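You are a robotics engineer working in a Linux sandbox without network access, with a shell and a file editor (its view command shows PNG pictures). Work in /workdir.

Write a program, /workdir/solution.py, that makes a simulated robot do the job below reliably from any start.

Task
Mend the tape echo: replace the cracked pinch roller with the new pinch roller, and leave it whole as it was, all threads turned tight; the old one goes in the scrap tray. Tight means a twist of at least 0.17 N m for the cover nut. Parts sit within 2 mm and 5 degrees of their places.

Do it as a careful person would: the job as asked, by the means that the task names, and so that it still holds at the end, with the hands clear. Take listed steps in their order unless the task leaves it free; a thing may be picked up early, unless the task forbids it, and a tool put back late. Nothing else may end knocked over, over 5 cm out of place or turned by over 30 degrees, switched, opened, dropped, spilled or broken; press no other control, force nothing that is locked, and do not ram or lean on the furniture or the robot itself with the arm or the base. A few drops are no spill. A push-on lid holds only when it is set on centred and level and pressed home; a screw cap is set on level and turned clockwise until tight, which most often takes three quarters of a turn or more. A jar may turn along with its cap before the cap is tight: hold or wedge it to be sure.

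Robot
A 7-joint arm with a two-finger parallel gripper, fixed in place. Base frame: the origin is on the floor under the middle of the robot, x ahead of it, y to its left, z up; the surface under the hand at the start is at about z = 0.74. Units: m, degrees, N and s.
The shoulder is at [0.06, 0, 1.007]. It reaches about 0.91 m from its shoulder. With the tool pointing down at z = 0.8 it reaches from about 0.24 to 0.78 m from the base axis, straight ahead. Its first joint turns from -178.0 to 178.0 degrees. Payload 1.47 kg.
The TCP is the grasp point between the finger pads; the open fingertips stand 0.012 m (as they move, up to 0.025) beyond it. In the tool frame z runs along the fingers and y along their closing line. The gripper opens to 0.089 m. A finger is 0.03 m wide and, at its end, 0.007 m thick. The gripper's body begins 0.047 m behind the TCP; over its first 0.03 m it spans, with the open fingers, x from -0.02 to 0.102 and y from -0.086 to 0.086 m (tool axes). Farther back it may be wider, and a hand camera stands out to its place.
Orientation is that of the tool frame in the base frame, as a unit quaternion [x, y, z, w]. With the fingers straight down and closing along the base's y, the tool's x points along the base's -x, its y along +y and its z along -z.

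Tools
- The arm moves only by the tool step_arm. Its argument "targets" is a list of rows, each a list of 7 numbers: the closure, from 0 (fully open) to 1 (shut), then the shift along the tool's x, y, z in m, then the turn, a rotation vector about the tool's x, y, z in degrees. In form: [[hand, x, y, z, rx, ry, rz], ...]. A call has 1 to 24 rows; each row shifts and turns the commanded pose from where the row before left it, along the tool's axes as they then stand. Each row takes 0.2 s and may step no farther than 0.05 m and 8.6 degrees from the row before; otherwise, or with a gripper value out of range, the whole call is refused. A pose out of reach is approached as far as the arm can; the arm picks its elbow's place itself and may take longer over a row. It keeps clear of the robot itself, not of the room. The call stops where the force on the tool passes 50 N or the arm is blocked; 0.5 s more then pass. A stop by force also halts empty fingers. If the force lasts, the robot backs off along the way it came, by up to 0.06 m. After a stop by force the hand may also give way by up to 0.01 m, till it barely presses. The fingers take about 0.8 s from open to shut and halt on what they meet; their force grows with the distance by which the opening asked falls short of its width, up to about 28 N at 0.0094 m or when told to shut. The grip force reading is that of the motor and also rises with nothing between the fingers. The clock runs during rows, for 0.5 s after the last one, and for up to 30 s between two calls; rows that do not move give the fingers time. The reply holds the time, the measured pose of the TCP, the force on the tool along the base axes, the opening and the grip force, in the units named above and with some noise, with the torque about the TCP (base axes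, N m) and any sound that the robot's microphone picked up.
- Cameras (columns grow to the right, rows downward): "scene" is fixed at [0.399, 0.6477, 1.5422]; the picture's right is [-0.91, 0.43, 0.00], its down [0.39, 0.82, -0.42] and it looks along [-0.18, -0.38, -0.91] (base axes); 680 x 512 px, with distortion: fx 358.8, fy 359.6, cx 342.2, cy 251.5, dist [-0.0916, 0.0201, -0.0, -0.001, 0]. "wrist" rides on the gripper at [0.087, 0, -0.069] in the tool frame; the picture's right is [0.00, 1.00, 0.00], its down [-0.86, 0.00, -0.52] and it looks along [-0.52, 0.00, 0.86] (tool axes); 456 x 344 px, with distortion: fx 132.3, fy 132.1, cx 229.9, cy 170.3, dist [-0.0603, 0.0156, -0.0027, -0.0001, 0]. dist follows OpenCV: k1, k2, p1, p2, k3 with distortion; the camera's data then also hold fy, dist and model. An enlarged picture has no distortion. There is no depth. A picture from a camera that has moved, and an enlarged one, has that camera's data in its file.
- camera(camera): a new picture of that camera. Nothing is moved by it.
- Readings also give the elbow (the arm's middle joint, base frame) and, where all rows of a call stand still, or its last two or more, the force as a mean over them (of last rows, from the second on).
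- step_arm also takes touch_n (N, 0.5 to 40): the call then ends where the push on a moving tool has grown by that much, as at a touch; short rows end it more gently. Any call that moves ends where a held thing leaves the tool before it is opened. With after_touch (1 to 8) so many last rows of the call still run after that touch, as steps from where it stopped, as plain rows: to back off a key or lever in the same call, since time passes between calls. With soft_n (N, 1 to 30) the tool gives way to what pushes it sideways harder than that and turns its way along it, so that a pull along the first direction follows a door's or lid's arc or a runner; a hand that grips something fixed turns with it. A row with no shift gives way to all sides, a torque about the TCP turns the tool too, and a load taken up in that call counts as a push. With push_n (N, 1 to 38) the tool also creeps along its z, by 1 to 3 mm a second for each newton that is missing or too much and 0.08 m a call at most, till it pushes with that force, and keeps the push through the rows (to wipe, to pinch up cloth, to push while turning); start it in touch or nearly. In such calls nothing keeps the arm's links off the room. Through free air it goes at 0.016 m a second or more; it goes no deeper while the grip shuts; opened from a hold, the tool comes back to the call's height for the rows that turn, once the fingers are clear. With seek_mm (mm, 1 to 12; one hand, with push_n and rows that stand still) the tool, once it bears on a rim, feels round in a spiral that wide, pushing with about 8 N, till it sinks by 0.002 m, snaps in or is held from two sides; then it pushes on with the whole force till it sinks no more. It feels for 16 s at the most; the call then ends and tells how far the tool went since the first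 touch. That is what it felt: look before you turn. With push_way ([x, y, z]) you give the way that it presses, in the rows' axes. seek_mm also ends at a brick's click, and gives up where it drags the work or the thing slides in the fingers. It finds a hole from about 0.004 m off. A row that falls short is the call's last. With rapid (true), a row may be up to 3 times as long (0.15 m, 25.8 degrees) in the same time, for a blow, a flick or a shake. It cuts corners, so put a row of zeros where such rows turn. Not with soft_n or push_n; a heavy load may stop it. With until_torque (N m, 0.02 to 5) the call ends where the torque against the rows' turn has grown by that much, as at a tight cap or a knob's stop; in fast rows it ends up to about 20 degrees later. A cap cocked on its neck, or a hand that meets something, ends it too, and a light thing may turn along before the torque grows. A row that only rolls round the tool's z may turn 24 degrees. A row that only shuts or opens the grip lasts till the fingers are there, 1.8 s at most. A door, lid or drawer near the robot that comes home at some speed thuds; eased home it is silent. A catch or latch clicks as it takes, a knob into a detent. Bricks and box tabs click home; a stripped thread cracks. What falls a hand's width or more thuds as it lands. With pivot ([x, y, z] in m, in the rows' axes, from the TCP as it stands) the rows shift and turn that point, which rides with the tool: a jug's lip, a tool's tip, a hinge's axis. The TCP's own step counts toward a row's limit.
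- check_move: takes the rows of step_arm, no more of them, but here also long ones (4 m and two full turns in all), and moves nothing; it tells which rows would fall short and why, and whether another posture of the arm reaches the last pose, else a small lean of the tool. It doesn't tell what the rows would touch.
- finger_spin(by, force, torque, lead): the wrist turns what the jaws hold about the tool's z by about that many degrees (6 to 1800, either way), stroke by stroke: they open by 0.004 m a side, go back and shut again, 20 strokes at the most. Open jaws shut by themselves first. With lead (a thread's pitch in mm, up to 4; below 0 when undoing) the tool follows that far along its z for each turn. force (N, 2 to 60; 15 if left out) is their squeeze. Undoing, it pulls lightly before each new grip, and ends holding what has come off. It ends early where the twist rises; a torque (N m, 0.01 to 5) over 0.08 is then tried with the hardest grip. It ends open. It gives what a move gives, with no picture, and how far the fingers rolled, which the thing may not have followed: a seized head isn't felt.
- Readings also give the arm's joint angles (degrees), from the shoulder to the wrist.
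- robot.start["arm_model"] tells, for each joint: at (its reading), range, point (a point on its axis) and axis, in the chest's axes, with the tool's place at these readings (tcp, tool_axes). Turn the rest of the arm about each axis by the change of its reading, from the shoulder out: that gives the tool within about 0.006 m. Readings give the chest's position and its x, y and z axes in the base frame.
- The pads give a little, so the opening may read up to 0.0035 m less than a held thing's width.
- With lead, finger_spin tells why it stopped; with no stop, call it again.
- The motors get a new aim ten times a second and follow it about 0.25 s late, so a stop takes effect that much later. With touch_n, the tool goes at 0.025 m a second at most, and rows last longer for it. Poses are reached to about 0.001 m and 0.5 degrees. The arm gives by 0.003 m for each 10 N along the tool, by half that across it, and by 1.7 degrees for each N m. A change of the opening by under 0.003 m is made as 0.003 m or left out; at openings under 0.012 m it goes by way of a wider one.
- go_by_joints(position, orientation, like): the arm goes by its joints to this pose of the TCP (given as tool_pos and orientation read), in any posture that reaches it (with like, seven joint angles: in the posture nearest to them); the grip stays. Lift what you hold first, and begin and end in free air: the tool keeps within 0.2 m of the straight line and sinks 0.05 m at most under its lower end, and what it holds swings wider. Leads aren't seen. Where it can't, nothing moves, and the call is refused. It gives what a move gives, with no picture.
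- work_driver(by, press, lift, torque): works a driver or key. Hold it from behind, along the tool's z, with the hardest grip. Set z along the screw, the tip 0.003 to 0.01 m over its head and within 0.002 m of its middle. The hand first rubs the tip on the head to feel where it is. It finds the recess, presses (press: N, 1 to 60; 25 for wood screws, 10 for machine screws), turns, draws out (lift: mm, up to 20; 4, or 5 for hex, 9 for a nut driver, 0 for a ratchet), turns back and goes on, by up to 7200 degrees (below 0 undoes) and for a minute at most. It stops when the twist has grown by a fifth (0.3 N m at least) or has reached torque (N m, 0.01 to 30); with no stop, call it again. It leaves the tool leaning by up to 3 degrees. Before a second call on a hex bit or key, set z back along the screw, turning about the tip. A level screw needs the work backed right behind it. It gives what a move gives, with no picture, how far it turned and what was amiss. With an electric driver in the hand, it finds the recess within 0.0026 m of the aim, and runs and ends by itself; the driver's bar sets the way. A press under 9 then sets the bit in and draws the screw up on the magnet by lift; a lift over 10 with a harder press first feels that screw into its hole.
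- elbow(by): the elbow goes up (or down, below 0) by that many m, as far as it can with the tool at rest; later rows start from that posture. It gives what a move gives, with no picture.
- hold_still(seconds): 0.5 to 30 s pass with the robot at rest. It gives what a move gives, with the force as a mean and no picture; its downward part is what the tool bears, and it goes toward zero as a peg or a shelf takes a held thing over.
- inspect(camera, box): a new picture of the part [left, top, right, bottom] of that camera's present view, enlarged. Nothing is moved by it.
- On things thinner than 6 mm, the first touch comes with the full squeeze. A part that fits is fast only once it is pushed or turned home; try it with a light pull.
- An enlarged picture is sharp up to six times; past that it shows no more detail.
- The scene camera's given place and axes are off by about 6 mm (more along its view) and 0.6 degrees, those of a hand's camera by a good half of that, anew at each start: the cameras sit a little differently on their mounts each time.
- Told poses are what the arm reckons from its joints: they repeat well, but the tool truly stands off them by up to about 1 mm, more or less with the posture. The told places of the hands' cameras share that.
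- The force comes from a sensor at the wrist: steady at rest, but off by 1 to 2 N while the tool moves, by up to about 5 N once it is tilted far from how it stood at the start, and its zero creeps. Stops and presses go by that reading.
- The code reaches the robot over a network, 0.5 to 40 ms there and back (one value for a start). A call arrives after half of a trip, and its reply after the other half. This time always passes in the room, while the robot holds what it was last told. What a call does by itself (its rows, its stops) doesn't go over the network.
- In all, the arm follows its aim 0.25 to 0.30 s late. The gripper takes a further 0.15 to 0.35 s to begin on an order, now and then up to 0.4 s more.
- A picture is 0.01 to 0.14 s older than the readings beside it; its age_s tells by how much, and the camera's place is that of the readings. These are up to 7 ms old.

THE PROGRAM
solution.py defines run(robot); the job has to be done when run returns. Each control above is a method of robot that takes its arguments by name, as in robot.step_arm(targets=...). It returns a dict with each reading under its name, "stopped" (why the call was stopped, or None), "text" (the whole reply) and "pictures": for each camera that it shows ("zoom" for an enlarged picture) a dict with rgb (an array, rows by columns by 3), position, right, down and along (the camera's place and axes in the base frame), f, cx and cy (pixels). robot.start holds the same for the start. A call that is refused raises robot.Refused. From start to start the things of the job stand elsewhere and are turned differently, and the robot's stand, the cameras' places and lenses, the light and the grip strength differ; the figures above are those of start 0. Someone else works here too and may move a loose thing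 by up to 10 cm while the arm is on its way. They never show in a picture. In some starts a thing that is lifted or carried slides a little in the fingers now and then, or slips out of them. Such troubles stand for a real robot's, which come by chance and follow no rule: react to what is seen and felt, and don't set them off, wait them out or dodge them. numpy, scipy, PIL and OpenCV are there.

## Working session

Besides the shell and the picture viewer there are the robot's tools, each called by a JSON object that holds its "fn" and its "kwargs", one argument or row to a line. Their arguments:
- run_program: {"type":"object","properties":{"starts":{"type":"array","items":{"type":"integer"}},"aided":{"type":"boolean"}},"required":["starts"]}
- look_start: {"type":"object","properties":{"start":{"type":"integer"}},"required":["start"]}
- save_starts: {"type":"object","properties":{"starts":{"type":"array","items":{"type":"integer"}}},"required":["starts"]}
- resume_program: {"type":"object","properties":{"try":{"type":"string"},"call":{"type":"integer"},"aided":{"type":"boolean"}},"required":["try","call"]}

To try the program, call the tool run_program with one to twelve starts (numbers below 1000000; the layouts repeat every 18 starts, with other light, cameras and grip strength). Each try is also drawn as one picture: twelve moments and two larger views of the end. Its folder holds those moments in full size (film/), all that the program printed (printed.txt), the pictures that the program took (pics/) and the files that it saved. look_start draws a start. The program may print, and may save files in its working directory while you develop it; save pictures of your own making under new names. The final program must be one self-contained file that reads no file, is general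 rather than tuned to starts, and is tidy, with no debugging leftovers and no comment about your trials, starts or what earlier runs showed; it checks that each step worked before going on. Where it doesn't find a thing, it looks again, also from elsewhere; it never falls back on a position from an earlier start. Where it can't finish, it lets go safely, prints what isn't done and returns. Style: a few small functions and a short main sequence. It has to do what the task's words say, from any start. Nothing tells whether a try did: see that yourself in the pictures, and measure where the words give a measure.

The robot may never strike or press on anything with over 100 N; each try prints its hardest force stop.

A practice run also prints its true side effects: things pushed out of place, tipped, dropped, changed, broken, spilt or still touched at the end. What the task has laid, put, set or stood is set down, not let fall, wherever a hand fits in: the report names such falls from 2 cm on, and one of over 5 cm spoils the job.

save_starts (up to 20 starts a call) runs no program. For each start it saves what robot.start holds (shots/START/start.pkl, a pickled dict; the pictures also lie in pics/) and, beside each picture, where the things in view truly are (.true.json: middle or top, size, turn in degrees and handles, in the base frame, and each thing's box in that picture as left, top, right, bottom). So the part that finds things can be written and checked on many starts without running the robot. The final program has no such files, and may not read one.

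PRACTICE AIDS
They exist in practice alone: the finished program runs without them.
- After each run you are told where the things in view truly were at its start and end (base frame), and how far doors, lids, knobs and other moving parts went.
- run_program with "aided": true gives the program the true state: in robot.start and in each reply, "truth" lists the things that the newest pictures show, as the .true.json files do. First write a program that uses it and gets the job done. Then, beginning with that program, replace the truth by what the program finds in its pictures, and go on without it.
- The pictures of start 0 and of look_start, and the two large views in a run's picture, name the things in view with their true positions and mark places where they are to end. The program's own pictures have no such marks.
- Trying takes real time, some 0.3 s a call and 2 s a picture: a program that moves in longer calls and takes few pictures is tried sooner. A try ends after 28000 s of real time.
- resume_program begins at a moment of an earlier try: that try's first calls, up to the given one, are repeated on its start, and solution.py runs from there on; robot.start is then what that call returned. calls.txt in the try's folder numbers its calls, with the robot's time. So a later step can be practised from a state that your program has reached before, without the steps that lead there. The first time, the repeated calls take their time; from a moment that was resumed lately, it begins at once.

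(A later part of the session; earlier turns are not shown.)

{"fn": "run_program", "kwargs": {
  "starts": [0],
  "aided": true
}}

```text
start 0: the program ran to its end; ended at 515 s after 228 calls; force stops 0; side effects: none; picture: runs/014_start0/film.png
truly, at the start (base frame, m): tape echo middle [0.463, 0.444, 0.8], turned -78.0 degrees; new pinch roller middle [0.248, 0.506, 0.747], turned -134.0 degrees; head cover middle [0.428, 0.437, 0.827], turned -78.0 degrees; cover nut middle [0.428, 0.437, 0.855], turned -78.0 degrees; scrap tray top [0.251, 0.636, 0.744], turned 86.0 degrees; tape echo time knob middle [0.375, 0.425, 0.778], turned to 135.0 degrees (shut 0.0, open 270.0); tape echo repeat knob middle [0.384, 0.384, 0.778], turned to 135.0 degrees (shut 0.0, open 270.0); tape echo mix knob middle [0.393, 0.343, 0.778], turned to 135.0 degrees (shut 0.0, open 270.0); scrap tray middle [0.251, 0.636, 0.753], turned 86.0 degrees
truly, at the end (base frame, m): tape echo middle [0.463, 0.444, 0.8], turned -78.0 degrees; new pinch roller middle [0.248, 0.506, 0.747], turned -134.0 degrees; head cover middle [0.497, 0.452, 0.835], turned -78.0 degrees; roller cap middle [0.169, 0.524, 0.745], turned -10.0 degrees; cover nut middle [0.304, 0.382, 0.747], turned -102.0 degrees; cracked pinch roller middle [0.252, 0.635, 0.751], turned -90.0 degrees; scrap tray top [0.251, 0.636, 0.744], turned 86.0 degrees; tape echo repeat knob middle [0.384, 0.384, 0.778], turned to 135.0 degrees (shut 0.0, open 270.0); tape echo time knob middle [0.375, 0.426, 0.778], turned to 135.0 degrees (shut 0.0, open 270.0); tape echo mix knob middle [0.393, 0.343, 0.778], turned to 135.0 degrees (shut 0.0, open 270.0); scrap tray middle [0.251, 0.636, 0.753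], turned 86.0 degrees
truly, parts that move: tape echo time knob turns from 0 (shut) to 270 (open) degrees: 135 at the start, 135 to 135 on the way, 135 at the end; tape echo repeat knob turns from 0 (shut) to 270 (open) degrees: 135 at the start, 135 to 135 on the way, 135 at the end; tape echo mix knob turns from 0 (shut) to 270 (open) degrees: 135 at the start, 135 to 135 on the way, 135 at the end; blue card box left side turns from 90 (shut) to 0 (open) degrees: 0 at the start, 0 to 0 on the way, 0 at the end; blue card box left front ear turns from 90 (shut) to 0 (open) degrees: -0 at the start, -0 to -0 on the way, -0 at the end; blue card box left back ear turns from 90 (shut) to 0 (open) degrees: 0 at the start, 0 to 0 on the way, 0 at the end; blue card box inner wall turns from 90 (shut) to 0 (open) degrees: 0 at the start, 0 to 0 on the way, 0 at the end; blue card box wall top turns from 90 (shut) to 0 (open) degrees: -0 at the start, -0 to -0 on the way, -0 at the end
[164] Setback: the new roller does not lie as it did
[176] Setback: the new roller does not lie as it did
[188] Setback: the new roller does not lie as it did
[200] Setback: the new roller does not lie as it did
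[212] Setback: the new roller does not lie as it did
[224] Setback: the new roller does not lie as it did
[228] Not done: fit the new roller; press the roller cap on; put the head cover back; screw the cover nut tight
```

```bash
cd /workdir && cat runs/014_start0/log.txt | tail -80 && cat runs/014_start0/printed.txt | tail -20
```

```text
  79 examine cover nut ok
===== 79 lay_aside head cover t 294.6
   see #81 tape echo q 0.67 [0.4267 0.4387 0.7396] slant 0.0 yaw -77.8 
   see #82 head cover q 0.76 [0.4265 0.4376 0.8263] slant 0.2 yaw -78.4 err [-1.5  0.6 -0.7] tilt 0
  82 examine head cover ok
   see #87 head cover q 0.90 [0.4265 0.4376 0.8268] slant 0.3 yaw -77.8 err [-1.5  0.6 -0.2] tilt 0
  87 examine head cover ok
   see #93 head cover q 0.69 [0.4257 0.4383 0.8944] slant 0.2 yaw 102.2 err [-1.3  1.3 -0.6] tilt 0
  93 check_hold True [ 0.7 -1.  20.1] tilt 0.5
   96 step_arm {'touch_n': 2.5} t 320.8 [0.4965, 0.4533, 0.8548] F [0.3, 0.6, 0.1] w 0.0559 gf 28.0 stopped in row 8: the force on the tool changed by as much as was asked; th   
   see #100 head cover q 0.75 [0.496  0.4535 0.8356] slant 0.8 yaw 101.4 err [-1.   1.5  0.6] tilt 0
  100 examine head cover ok
===== 100 lay_aside roller cap t 324.8
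   see #102 tape echo q 0.91 [0.4269 0.4376 0.7396] slant 0.0 yaw -77.9 
   see #103 roller cap q 0.73 [0.4314 0.3874 0.8357] slant 1.0 yaw -164.6 err [-1.6  0.4 -0.3] tilt 0
  103 examine roller cap ok
   see #108 roller cap q 0.71 [0.4312 0.3874 0.8356] slant 1.0 yaw -177.7 err [-1.8  0.4 -0.4] tilt 0
  108 examine roller cap ok
   112 step_arm {'soft_n': 2} t 342.3 [0.4316, 0.3868, 0.8711] F [-0.1, 0.1, -0.4] w 0.0189 gf 28.2  pop  
   see #116 roller cap q 0.78 [0.1708 0.525  0.8926] slant 0.7 yaw 87.2 err [-1.2 -0.  -0.4] tilt 0
  116 check_hold True [ 1.2 -1.  22.2] tilt 0.9
  118 best_stance roller cap at [0.168  0.524  0.7452] rel -2 lean 1 gap 0.026
   121 step_arm {'touch_n': 2.5} t 356.9 [0.1689, 0.522, 0.7668] F [-0.3, 0.3, 0.6] w 0.0189 gf 27.7 stopped in row 9: the force on the tool changed by as much as was asked; th   
   see #125 roller cap q 0.73 [0.1684 0.5244 0.7452] slant 0.6 yaw -148.2 err [-0.6  0.4  0.2] tilt 0
  125 examine roller cap ok
===== 125 scrap cracked roller t 361.6
   see #127 tape echo q 0.89 [0.4271 0.4375 0.7396] slant 0.0 yaw -77.9 
   see #128 cracked roller q 0.71 [0.4316 0.3872 0.8228] slant 0.3 yaw 65.6 err [-1.4  0.2 -0.2] tilt 0
  128 examine cracked roller ok
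   see #133 cracked roller q 0.60 [0.4316 0.3875 0.8228] slant 2.7 yaw -162.4 err [-1.4  0.5 -0.2] tilt 0
  133 examine cracked roller ok
   see #140 scrap tray q 0.86 [0.2502 0.6364 0.7395] slant 0.0 yaw 85.9 err [ -0.8   0.4 -13.5] tilt 0
  140 examine scrap tray ok
   see #143 cracked roller q 0.87 [0.2485 0.6376 0.8932] slant 0.3 yaw 75.2 err [-1.5  0.6 -0.8] tilt 0
  143 check_hold True [ 0.9 -1.5 21.3] tilt 0.2
  145 best_stance cracked roller at [0.2502 0.6364 0.7507] rel 73 lean 0 gap 0.010
   148 step_arm {'touch_n': 2.5} t 396.8 [0.2508, 0.635, 0.7716] F [0.6, 0.5, 0.4] w 0.0227 gf 28.6 stopped in row 9: the force on the tool changed by as much as was asked; th   
   see #153 cracked roller q 0.84 [0.2506 0.6359 0.7507] slant 0.8 yaw 143.1 err [-1.4  0.9 -0.3] tilt 0
  153 examine cracked roller ok
   see #154 scrap tray q 0.86 [0.2503 0.6369 0.7393] slant 0.0 yaw 86.0 err [ -0.7   0.9 -13.7] tilt 0
  154 examine scrap tray ok
===== 154 put_back new roller t 404.6
   see #156 new roller q 0.57 [0.083  0.3608 0.7521] slant 101.9 yaw 39.0 err [-165.  -145.2    5.1] tilt 0
  156 examine new roller ok
  160 best_stance new roller at [0.083  0.3608 0.7521] rel 47 lean 0 gap -0.007
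   see #164 new roller q 0.58 [0.0802 0.3701 0.751 ] slant 90.2 yaw 117.5 err [-167.8 -135.9    4. ] tilt 0
  164 examine new roller NOT SEEN
## Setback: the new roller does not lie as it did
   see #168 new roller q 0.50 [0.092  0.3536 0.7517] slant 80.3 yaw -149.2 err [-156.  -152.4    4.7] tilt 0
  168 examine new roller ok
  172 best_stance new roller at [0.092  0.3536 0.7517] rel 54 lean 0 gap -0.007
   see #176 new roller q 0.60 [0.0829 0.3626 0.7507] slant 90.2 yaw 107.3 err [-165.1 -143.4    3.7] tilt 0
  176 examine new roller NOT SEEN
## Setback: the new roller does not lie as it did
   see #180 new roller q 0.55 [0.1009 0.3473 0.7514] slant 99.7 yaw 29.8 err [-147.1 -158.7    4.4] tilt 0
  180 examine new roller ok
  184 best_stance new roller at [0.1009 0.3473 0.7514] rel 53 lean -30 gap 0.000
   see #188 new roller q 0.26 [0.1049 0.341  0.7523] slant 62.0 yaw 149.7 err [-143.1 -165.     5.3] tilt 0
  188 examine new roller NOT SEEN
## Setback: the new roller does not lie as it did
   see #192 new roller q 0.55 [0.1104 0.3395 0.7512] slant 81.4 yaw -154.0 err [-137.6 -166.5    4.2] tilt 0
  192 examine new roller ok
  196 best_stance new roller at [0.1104 0.3395 0.7512] rel 56 lean 0 gap -0.008
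   see #200 new roller q 0.62 [0.1008 0.3485 0.7504] slant 90.3 yaw 104.1 err [-147.2 -157.5    3.4] tilt 0
  200 examine new roller NOT SEEN
## Setback: the new roller does not lie as it did
   see #204 new roller q 0.51 [0.1195 0.3338 0.7512] slant 99.6 yaw 27.8 err [-128.5 -172.2    4.2] tilt 0
  204 examine new roller ok
  208 best_stance new roller at [0.1195 0.3338 0.7512] rel 52 lean -30 gap -0.001
   see #212 new roller q 0.60 [0.1164 0.3427 0.7503] slant 89.7 yaw -69.1 err [-131.6 -163.3    3.3] tilt 0
  212 examine new roller ok
## Setback: the new roller does not lie as it did
   see #216 new roller q 0.55 [0.1255 0.3353 0.751 ] slant 99.2 yaw 25.2 err [-122.5 -170.7    4. ] tilt 0
  216 examine new roller ok
  220 best_stance new roller at [0.1255 0.3353 0.751 ] rel 54 lean -30 gap 0.001
   see #224 new roller q 0.59 [0.1317 0.3309 0.7501] slant 89.7 yaw 119.1 err [-116.3 -175.1    3.1] tilt 0
  224 examine new roller ok
## Setback: the new roller does not lie as it did
===== 224 stand_clear t 507.0
## Not done: fit the new roller; press the roller cap on; put the head cover back; screw the cover nut tight
[164] Setback: the new roller does not lie as it did
[176] Setback: the new roller does not lie as it did
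[188] Setback: the new roller does not lie as it did
[200] Setback: the new roller does not lie as it did
[212] Setback: the new roller does not lie as it did
[224] Setback: the new roller does not lie as it did
[228] Not done: fit the new roller; press the roller cap on; put the head cover back; screw the cover nut tight
```

```bash
cd /workdir && sed -n 1,420p dev/main.py
```

```text
"""Replace the pinch roller of a tape echo.

Things are found by matching their outlines in the wrist camera's pictures, and
set down or fitted by touch. A step that goes amiss looks for its part anew.
Lengths are in metres, angles in degrees, heights of things above the table.
"""
from collections import namedtuple
from contextlib import suppress
from dataclasses import dataclass

import cv2
import numpy as np
from scipy.optimize import least_squares
from scipy.spatial.transform import Rotation

UP = np.array([0.0, 0.0, 1.0])
SHOULDER = np.array([0.06, 0.0, 1.007])
WRIST, WRIST_REACH = 0.25, 0.69         # wrist behind the TCP, and from the shoulder
FULL_OPENING = 0.0888
FINGERTIP, HALF_FINGER = 0.0249, 0.015  # tip beyond the TCP when gripping; half its width
SHUT_TIP = 0.0243
CARRY, LOOKOUT = 0.175, 0.36            # heights of the TCP
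TIPPING = (-30, 60)                     # a quarter turn of leans that clear the table
TWIST = 0.28                            # N m, for the cover nut
CELL = 0.004
PLAN = np.stack(np.meshgrid(*[np.arange(-0.9, 1.0, CELL)] * 2, indexing="ij"), -1)

Pose = namedtuple("Pose", "p R")
Hold = namedtuple("Hold", "offset tilt")  # in the tool's axes; the lean that sets the part upright


class Setback(Exception):
    """The step at hand went amiss and has to begin anew."""


# ---------------------------------------------------------------- geometry

def unit(v):
    return v / (np.linalg.norm(v, axis=-1, keepdims=True) + 1e-12)


def wrap(angle):
    return (angle + 180) % 360 - 180


def turn(rotvec):
    return Rotation.from_rotvec(rotvec, degrees=True).as_matrix()


def heading(v):
    return np.degrees(np.arctan2(v[1], v[0]))


def azimuth(p):
    return heading(p[:2] - SHOULDER[:2])


def outward(yaw, p):
    """Of a yaw and its opposite, the one that points away from the robot at p."""
    return yaw if abs(wrap(yaw - azimuth(p))) <= 90 else yaw + 180


def slant(R):
    return np.degrees(np.arccos(np.clip(R[2, 2], -1, 1)))


def tool_axes(yaw, lean):
    """Fingers down and closing level, the camera's side toward `yaw` and raised by `lean`."""
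    return turn(yaw * UP) @ np.diag([1.0, -1.0, -1.0]) @ turn([0, lean, 0])


def at(xy, z):
    return np.concatenate([xy[..., :2], np.broadcast_to(z, xy.shape[:-1])[..., None]], -1)


def square(half, step):
    side = np.arange(-half, half + step / 2, step)
    return at(np.stack(np.meshgrid(side, side), -1).reshape(-1, 2), 0.0)


def peaks(score, places, count, apart):
    """Indices of the best scores whose places lie apart."""
    score, best = score.copy(), []
    for _ in range(count):
        best.append(np.argmax(score))
        score[np.linalg.norm(places - places[best[-1]], axis=-1) < apart] = -np.inf
    return best


# ---------------------------------------------------------------- the things
# An outline is an array of rows: a point on an edge, and the edge's direction there.

def arc(radius, z, count, spread=180):
    a = np.radians(spread * ((2 * np.arange(count) + 1) / count - 1))
    return np.stack([radius * np.cos(a), radius * np.sin(a), z + 0 * a, -np.sin(a), np.cos(a), 0 * a], -1)


def line(a, b, count):
    a, b = np.array(a, float), np.array(b, float)
    return np.array([[*(a + (b - a) * (i + 0.5) / count), *unit(b - a)] for i in range(count)])


def oblong(x0, x1, y0, y1, z, count, corner=0.004):
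    return np.vstack([line((x0 + corner, y, z), (x1 - corner, y, z), 2 * count) for y in (y0, y1)]
                     + [line((x, y0 + corner, z), (x, y1 - corner, z), count) for x in (x0, x1)])


def drum(radius, near, far, *rings):
    """A round part as an eye on its +x side sees it, with rings (radius, z) on the near face."""
    return np.vstack([arc(radius, near, 30), arc(radius, far, 10, 75)]
                     + [line((0, y, near), (0, y, far), 3) for y in (radius, -radius)]
                     + [arc(*ring, 20 // len(rings)) for ring in rings])


@dataclass(eq=False)
class Thing:
    name: str
    span: float                 # width of the view that shows it well
    top: np.ndarray             # outline from above
    under: np.ndarray = None    # outline from below, for round parts
    width: float = 0.0
    height: float = 0.0
    tint: str = None
    seat: tuple = None          # its middle when in place, in the echo's axes
    proud: float = 0.0          # how far above that it rests until pressed or turned home

    @property
    def round(self):
        return self.under is not None

    def rest(self, R):
        """Height of the middle above what the thing lies on."""
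        angle = np.radians(slant(R))
        return (self.height * abs(np.cos(angle)) + self.width * np.sin(angle)) / 2

    def placed(self, p, R, eye, shape=None):
        """Points and directions of the outline that faces the eye, at one or many places."""
        outline = self.top
        if self.round:
            outline, axis = (self.top, R[:, 2]) if np.mean((eye - p) @ R[:, 2]) > 0 else (self.under, -R[:, 2])
            side = unit(np.cross(axis, eye - p))
            R = np.stack([np.cross(side, axis), side, axis + 0 * side], -1)
        outline, axes = outline if shape is None else shape, np.swapaxes(R, -1, -2)
        return p[..., None, :] + outline[:, :3] @ axes, outline[:, 3:] @ axes


# The echo's axes stand on the table under its stud, x along the cover and y to the rear.
SPINDLE = (0.0502, -0.006)
WINDOW = (0.0, 0.07, 0.074)
ECHO_BLOCKS = [                 # x from, to, y from, to, top
    (-0.025, 0.085, -0.06, -0.04, 0.045),       # knobs
    (-0.124, 0.124, -0.045, 0.117, 0.0655),     # deck
    (-0.081, 0.081, -0.024, 0.024, 0.069),      # plate
    (-0.099, 0.099, 0.042, 0.099, 0.074),       # window
    (-0.068, -0.015, -0.001, 0.015, 0.088),     # heads
    (0.046, 0.054, -0.010, 0.012, 0.1),         # spindle and capstan
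    (-0.004, 0.004, -0.004, 0.004, 0.121)]      # stud
TRAY_BLOCKS = [(-0.05, 0.05, -0.043, 0.043, 0.026), (-0.044, 0.044, -0.037, 0.037, 0.004)]
COVER_BLOCK = (-0.085, 0.085, -0.028, 0.028)
DECK = oblong(-0.118, 0.118, -0.039, 0.1113, 0.0655, 10)
ROLLER_FACE = drum(0.01145, 0.0068, -0.0068, (0.00524, 0.0071), (0.00326, 0.0071))
TINTS = {"grey": (0, 0), "orange": (0.4, -0.37), "brass": (0.25, -0.95), "blue": (-0.26, 0.29), "red": (1.05, -0.2)}

SHUT_ECHO = Thing("tape echo", 0.26, np.vstack([DECK, oblong(*COVER_BLOCK, 0.108, 8),
                                                oblong(-0.0987, 0.0987, 0.042, 0.0988, 0.074, 4)]))
OPEN_ECHO = Thing("tape echo", 0.24, np.vstack([DECK[DECK[:, 1] < 0.04],
                                                oblong(-0.0811, 0.0811, -0.0243, 0.0243, 0.0688, 8)]))
TRAY = Thing("scrap tray", 0.18, oblong(-0.05, 0.05, -0.0425, 0.0425, 0.026, 8, 0.012), tint="red")
COVER = Thing("head cover", 0.22, np.vstack([oblong(*COVER_BLOCK, 0.021, 10), arc(0.0037, 0.021, 8)]),
              None, 0.056, 0.042, "blue", (0, 0, 0.087))
NUT = Thing("cover nut", 0.06, drum(0.0116, 0.007, -0.0026, (0.00326, 0.007)),
            drum(0.0116, 0.0026, -0.007, (0.0065, 0.007), (0.00326, 0.007)),
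            0.023, 0.014, "brass", (0, 0, 0.115), 0.006)
CAP = Thing("roller cap", 0.06, drum(0.0093, 0.0047, -0.0053, (0.0068, 0.0055)),
            drum(0.0093, 0.0053, -0.0047, (0.003, 0.0053)),
            0.019, 0.011, "grey", (*SPINDLE, 0.096), 0.0015)
OLD_ROLLER = Thing("cracked roller", 0.06, ROLLER_FACE, ROLLER_FACE, 0.023, 0.014, "orange", (*SPINDLE, 0.083))
NEW_ROLLER = Thing("new roller", 0.06, ROLLER_FACE, ROLLER_FACE, 0.023, 0.014, "grey", (*SPINDLE, 0.083))

# A mark is a hue (weights of red, green and blue), the points that have it and those that lack it.
COVER_MARK = ((-1, 0, 1), [oblong(x, x + 0.05, -0.016, 0.016, 0, 5, 0) for x in (-0.075, 0.025)],
              [arc(0.004, 0, 8), oblong(-0.105, 0.105, -0.06, 0.06, 0, 12, 0)])
MARKS = {SHUT_ECHO: COVER_MARK,
         COVER: (*COVER_MARK[:2], COVER_MARK[2][1:]),
         TRAY: ((1, -1, 0), [arc(0.02, 0, 12), oblong(-0.04, 0.04, -0.033, 0.033, 0, 5, 0)],
                [oblong(-0.07, 0.07, -0.062, 0.062, 0, 8, 0)])}


def lying(tilt, yaws):
    return [turn(yaw * UP) @ turn([0, tilt, 0]) for yaw in yaws]


ATTITUDES = [R for tilt, step in ((0, 360), (30, 45), (60, 30), (90, 20), (120, 30), (150, 45), (180, 360))
             for R in lying(tilt, range(0, 360, step))]


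# ---------------------------------------------------------------- seeing

class View:
    """A picture without distortion, its camera corrected by the error of the mount."""

    def __init__(self, picture, mount):
        self.rgb = picture["rgb"].astype(np.float32)
        self.f, self.centre = picture["f"], np.array([picture["cx"], picture["cy"]])
        self.told = np.array(picture["position"]), np.array([picture[k] for k in ("right", "down", "along")])
        self.remount(mount)

    def remount(self, mount):
        eye, axes = self.told
        self.eye, self.axes = eye + mount[:3] @ axes, turn(mount[3:]) @ axes
        return self

    def project(self, points):
        v = (points - self.eye) @ self.axes.T
        return self.centre + self.f * v[..., :2] / np.maximum(v[..., 2:], 1e-3)

    def shows(self, uv):
        return ((uv > 1) & (uv < np.array(self.rgb.shape[1::-1]) - 2)).all(-1)

    def sample(self, uv, image=None):
        count = uv.size // 2
        flat = np.resize(np.clip(uv, -9, 9999).astype(np.float32), (count // 1024 + 1, 1024, 2))
        out = cv2.remap(self.rgb if image is None else image, flat, None, cv2.INTER_LINEAR,
                        borderMode=cv2.BORDER_REPLICATE)
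        return out.reshape(-1, 3)[:count].reshape(*uv.shape[:-1], 3)

    def colour(self, points):
        """Logarithms of red over green, blue over green, and green."""
        return np.log(self.sample(self.project(points)) + 6) @ np.array([[1, 0, 0], [-1, -1, 1], [0, 1, 0]])

    def strokes(self, points, directions):
        uv = self.project(points)
        along = unit(self.project(points + 1e-4 * directions) - uv)
        return uv, along, along[..., ::-1] * [1, -1]

    def contrast(self, points, directions, blur):
        """From 0 to 1: how much the colour changes across each outline rather than along it."""
        image = cv2.GaussianBlur(self.rgb, (0, 0), blur)
        uv, along, across = self.strokes(points, directions)

        def step(way):
            a, b = self.sample(uv + blur * way, image), self.sample(uv - blur * way, image)
            return np.linalg.norm(a - b, axis=-1) / (40 + (a + b).mean(-1))

        excess = np.maximum(step(across) - step(along), 0)
        return (excess / (excess + 0.06) * self.shows(uv)).mean(-1)

    def edges(self, points, directions, reach):
        """For each point of an outline: the edge nearby, its normal and how distinct it is."""
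        uv, along, across = self.strokes(points, directions)
        steps = np.linspace(-1, 1, 21)
        normal = across[:, None]
        probes = [uv[:, None] + reach * steps[:, None] * normal + k * along[:, None] for k in (-1.5, 0, 1.5)]
        rise = np.linalg.norm(np.mean([self.sample(q + normal) - self.sample(q - normal) for q in probes], 0), axis=-1)
        peak = (rise[:, 1:-1] >= rise[:, :-2]) & (rise[:, 1:-1] >= rise[:, 2:])
        best = 1 + np.argmax(peak * rise[:, 1:-1] * np.exp(-2 * steps[1:-1] ** 2), 1)
        a, b, c = (rise[np.arange(len(uv)), best + k] for k in (-1, 0, 1))
        shift = steps[best] + 0.1 * np.clip(0.5 * (a - c) / np.minimum(a - 2 * b + c, -1e-6), -1, 1)
        weight = b ** 2 / (b ** 2 + (4 + 0.08 * self.sample(uv).mean(-1)) ** 2)
        return uv + reach * shift[:, None] * across, across, weight * self.shows(uv) * peak.any(1)


def refine(view, thing, start, slack, axes):
    """Draw an outline onto the edges nearby; slack says how freely it shifts and turns in these axes."""
    def pose(x):
        return Pose(start.p + axes @ (x * slack)[:3], turn(axes @ (x * slack)[3:]) @ start.R)

    def misfit(x):
        return ((view.project(thing.placed(*pose(x), view.eye)[0]) - uv) * normal).sum(-1)

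    x = np.zeros(6)
    for reach in (8, 5, 3, 3):
        uv, normal, weight = view.edges(*thing.placed(*pose(x), view.eye), reach)
        for _ in range(3):
            error = misfit(x)
            slope = np.stack([(misfit(x + 1e-3 * e) - error) / 1e-3 for e in np.eye(6)])
            trust = 0.3 * weight / (1 + (error / (0.3 * reach)) ** 2)
            x = x - np.linalg.solve((slope * trust) @ slope.T + np.eye(6), slope @ (trust * error) + x)
    return pose(x), np.mean(weight * np.exp(-misfit(x) ** 2 / 2))


def match(view, thing, tries, step, slack, axes=np.eye(3)):
    """The best pose near any of the tries (places `step` apart, axes), and its quality from 0 to 1."""
    blur = max(1.2, 0.6 * step * view.f / np.linalg.norm(tries[0][0].mean(0) - view.eye))
    scores = [view.contrast(*thing.placed(places, R, view.eye), blur) for places, R in tries]
    best = np.argsort([-score.max() for score in scores])[:4]
    fits = [refine(view, thing, Pose(tries[i][0][scores[i].argmax()], tries[i][1]), slack, axes) for i in best]
    return max(fits, key=lambda fit: fit[1])


def marked(view, mark, z):
    """The poses at which a mark stands out most on the plane at this height."""
    hue, having, lacking = mark
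    uv, places, yaws = view.project(at(PLAN, z)), at(PLAN, z).reshape(-1, 3), range(0, 180, 10)
    plan = np.log(view.sample(uv) + 6) @ np.float32(hue)

    def mean(points, yaw):
        kernel = np.zeros((81, 81), np.float32)
        cells = np.rint(points[:, :3] @ turn(yaw * UP)[:2].T / CELL + 40).astype(int)
        np.add.at(kernel, tuple(cells.T), 1 / len(points))
        return cv2.filter2D(plan, -1, kernel).ravel()

    score = np.array([np.min([mean(group, yaw) for group in having], 0)
                      - np.max([mean(group, yaw) for group in lacking], 0) for yaw in yaws])
    ahead = view.shows(uv) & (PLAN[..., 0] > 0) & (np.abs(np.linalg.norm(PLAN, axis=-1) - 0.6) < 0.35)
    best = np.where(ahead.ravel(), score.max(0), -9)
    return [Pose(places[i], turn(yaws[score[:, i].argmax()] * UP))
            for i in peaks(best, places, 2, 0.06) if best[i] > 0.4]


# ---------------------------------------------------------------- the arm

class Arm:
    """Moves in the base frame, the fingers closing level, and notices when its load is gone."""

    def __init__(self, robot):
        self.robot, self.state = robot, robot.start
        self.closure, self.load, self.hold, self.mount = 0.0, None, None, np.zeros(6)
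        self.sounds, self.lost = "", None
        self.lens = robot.start["pictures"]["wrist"]
        view = View(self.lens, self.mount)
        self.eye, self.sight = (view.eye - self.p) @ self.R, view.axes @ self.R

    @property
    def p(self):
        return np.array(self.state["tool_pos"])

    @property
    def R(self):
        return Rotation.from_quat(self.state["orientation"]).as_matrix()

    @property
    def yaw(self):
        return heading(self.R[:, 1]) + 90

    @property
    def lean(self):
        return np.degrees(np.arctan2(self.R[2, 0], -self.R[2, 2]))

    def call(self, name, **arguments):
        """Run a control that moves the arm; returns why it stopped, if it did."""
        self.state = getattr(self.robot, name)(**arguments)
        self.sounds += str(self.state.get("heard") or "")
        if self.load and self.state["gripper_width"] < self.load.width - 0.01:
            self.lost, self.load = self.load, None
            raise Setback(f"the {self.lost.name} has left the fingers")
        return self.state["stopped"] or ""

    def held_pose(self):
        return Pose(self.p + self.R @ self.hold.offset, self.R @ tool_axes(0, self.hold.tilt).T)

    def unwind(self, z):
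        """Rise and take the plain posture: elbow up, the camera facing away from the robot."""
        self.move(at(self.p, max(z, self.p[2])))
        way = float(azimuth(self.p))
        orientation = Rotation.from_matrix(tool_axes(way, 0)).as_quat().tolist()
        with suppress(self.robot.Refused):
            self.call("go_by_joints", position=self.p.tolist(), orientation=orientation, like=[way, 0, 0, 90, 0, 90, 0])

    def rows(self, p, yaw, lean, step, sweep=8):
        """Rows to a pose, turning the way round that keeps the last joint in its range."""
        swing = 0.0
        if yaw is not None:
            swing = wrap(azimuth(p) - azimuth(self.p)) - wrap(azimuth(p) - yaw) + self.state["joint angles"][6]
            swing += wrap(yaw - self.yaw - swing)
        tip = 0.0 if lean is None else lean - self.lean
        count = int(max(np.linalg.norm(p - self.p) / step, np.hypot(swing, tip) / sweep)) + 1
        axes = [self.R] + [tool_axes(self.yaw + swing * k / count, self.lean + tip * k / count)
                           for k in range(1, count + 1)]
        return [[self.closure, *((p - self.p) @ a / count).tolist(),
                 *Rotation.from_matrix(a.T @ b).as_rotvec(degrees=True).tolist()] for a, b in zip(axes, axes[1:])]

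    def still(self, count):
        return [[self.closure, 0, 0, 0, 0, 0, 0]] * count

    def move(self, p, yaw=None, lean=None, step=0.035, **feel):
        """Move and come to rest; returns whether a touch ended the move."""
        rows = self.rows(p, yaw, lean, step) + self.still(0 if feel else 2)
        for first in range(0, len(rows), 24):
            stopped = self.call("step_arm", targets=rows[first:first + 24], **feel)
            if stopped and "touch_n" not in feel:
                raise Setback("the arm was stopped on its way")
            if stopped:
                return True
        return False

    def travel(self, p, yaw=None, lean=0):
        """Move and turn at the higher of the two heights."""
        z = max(p[2], self.p[2])
        if self.p[2] < z - 0.01:
            self.move(at(self.p, z))
        self.move(at(p, z if z > p[2] + 0.01 else p[2]), yaw, lean)
        if self.p[2] > p[2] + 0.005:
            self.move(p, yaw, lean)

    def hover(self, place, z, yaw=None):
        """Stand over a place, or as near as the arm reaches and leaning to see it."""
        way = place[:2] - SHOULDER[:2]
        far, limit = np.linalg.norm(way), np.sqrt(WRIST_REACH ** 2 - (z + WRIST - SHOULDER[2]) ** 2)
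        self.travel(at(SHOULDER[:2] + unit(way) * np.clip(far, 0.3, limit), z),
                    azimuth(place) if yaw is None else yaw, np.clip(150 * (far - limit - 0.03), 0, 25))

    def lower(self, p, yaw, lean, step=0.006):
        """Go to a pose through what should be free air."""
        if self.move(p, yaw, lean, step, touch_n=5) and np.linalg.norm(self.p - p) > 0.002:
            raise Setback("something is in the hand's way")

    def feel_down(self, z, step=0.002):
        return self.move(at(self.p, z), step=step, touch_n=2.5)

    def reaches(self, p, yaw, lean):
        return "fall short" not in self.robot.check_move(targets=self.rows(p, yaw, lean, 0.15, 30))["text"]

    def grip(self, opening):
        self.load, self.closure = None, 1 - opening / FULL_OPENING
        self.call("step_arm", targets=self.still(1))

    def enlarge(self, middle, zoom):
        size = np.array(self.lens["rgb"].shape[1::-1])
        half = size / 2 / np.clip(zoom, 1, 6)
```

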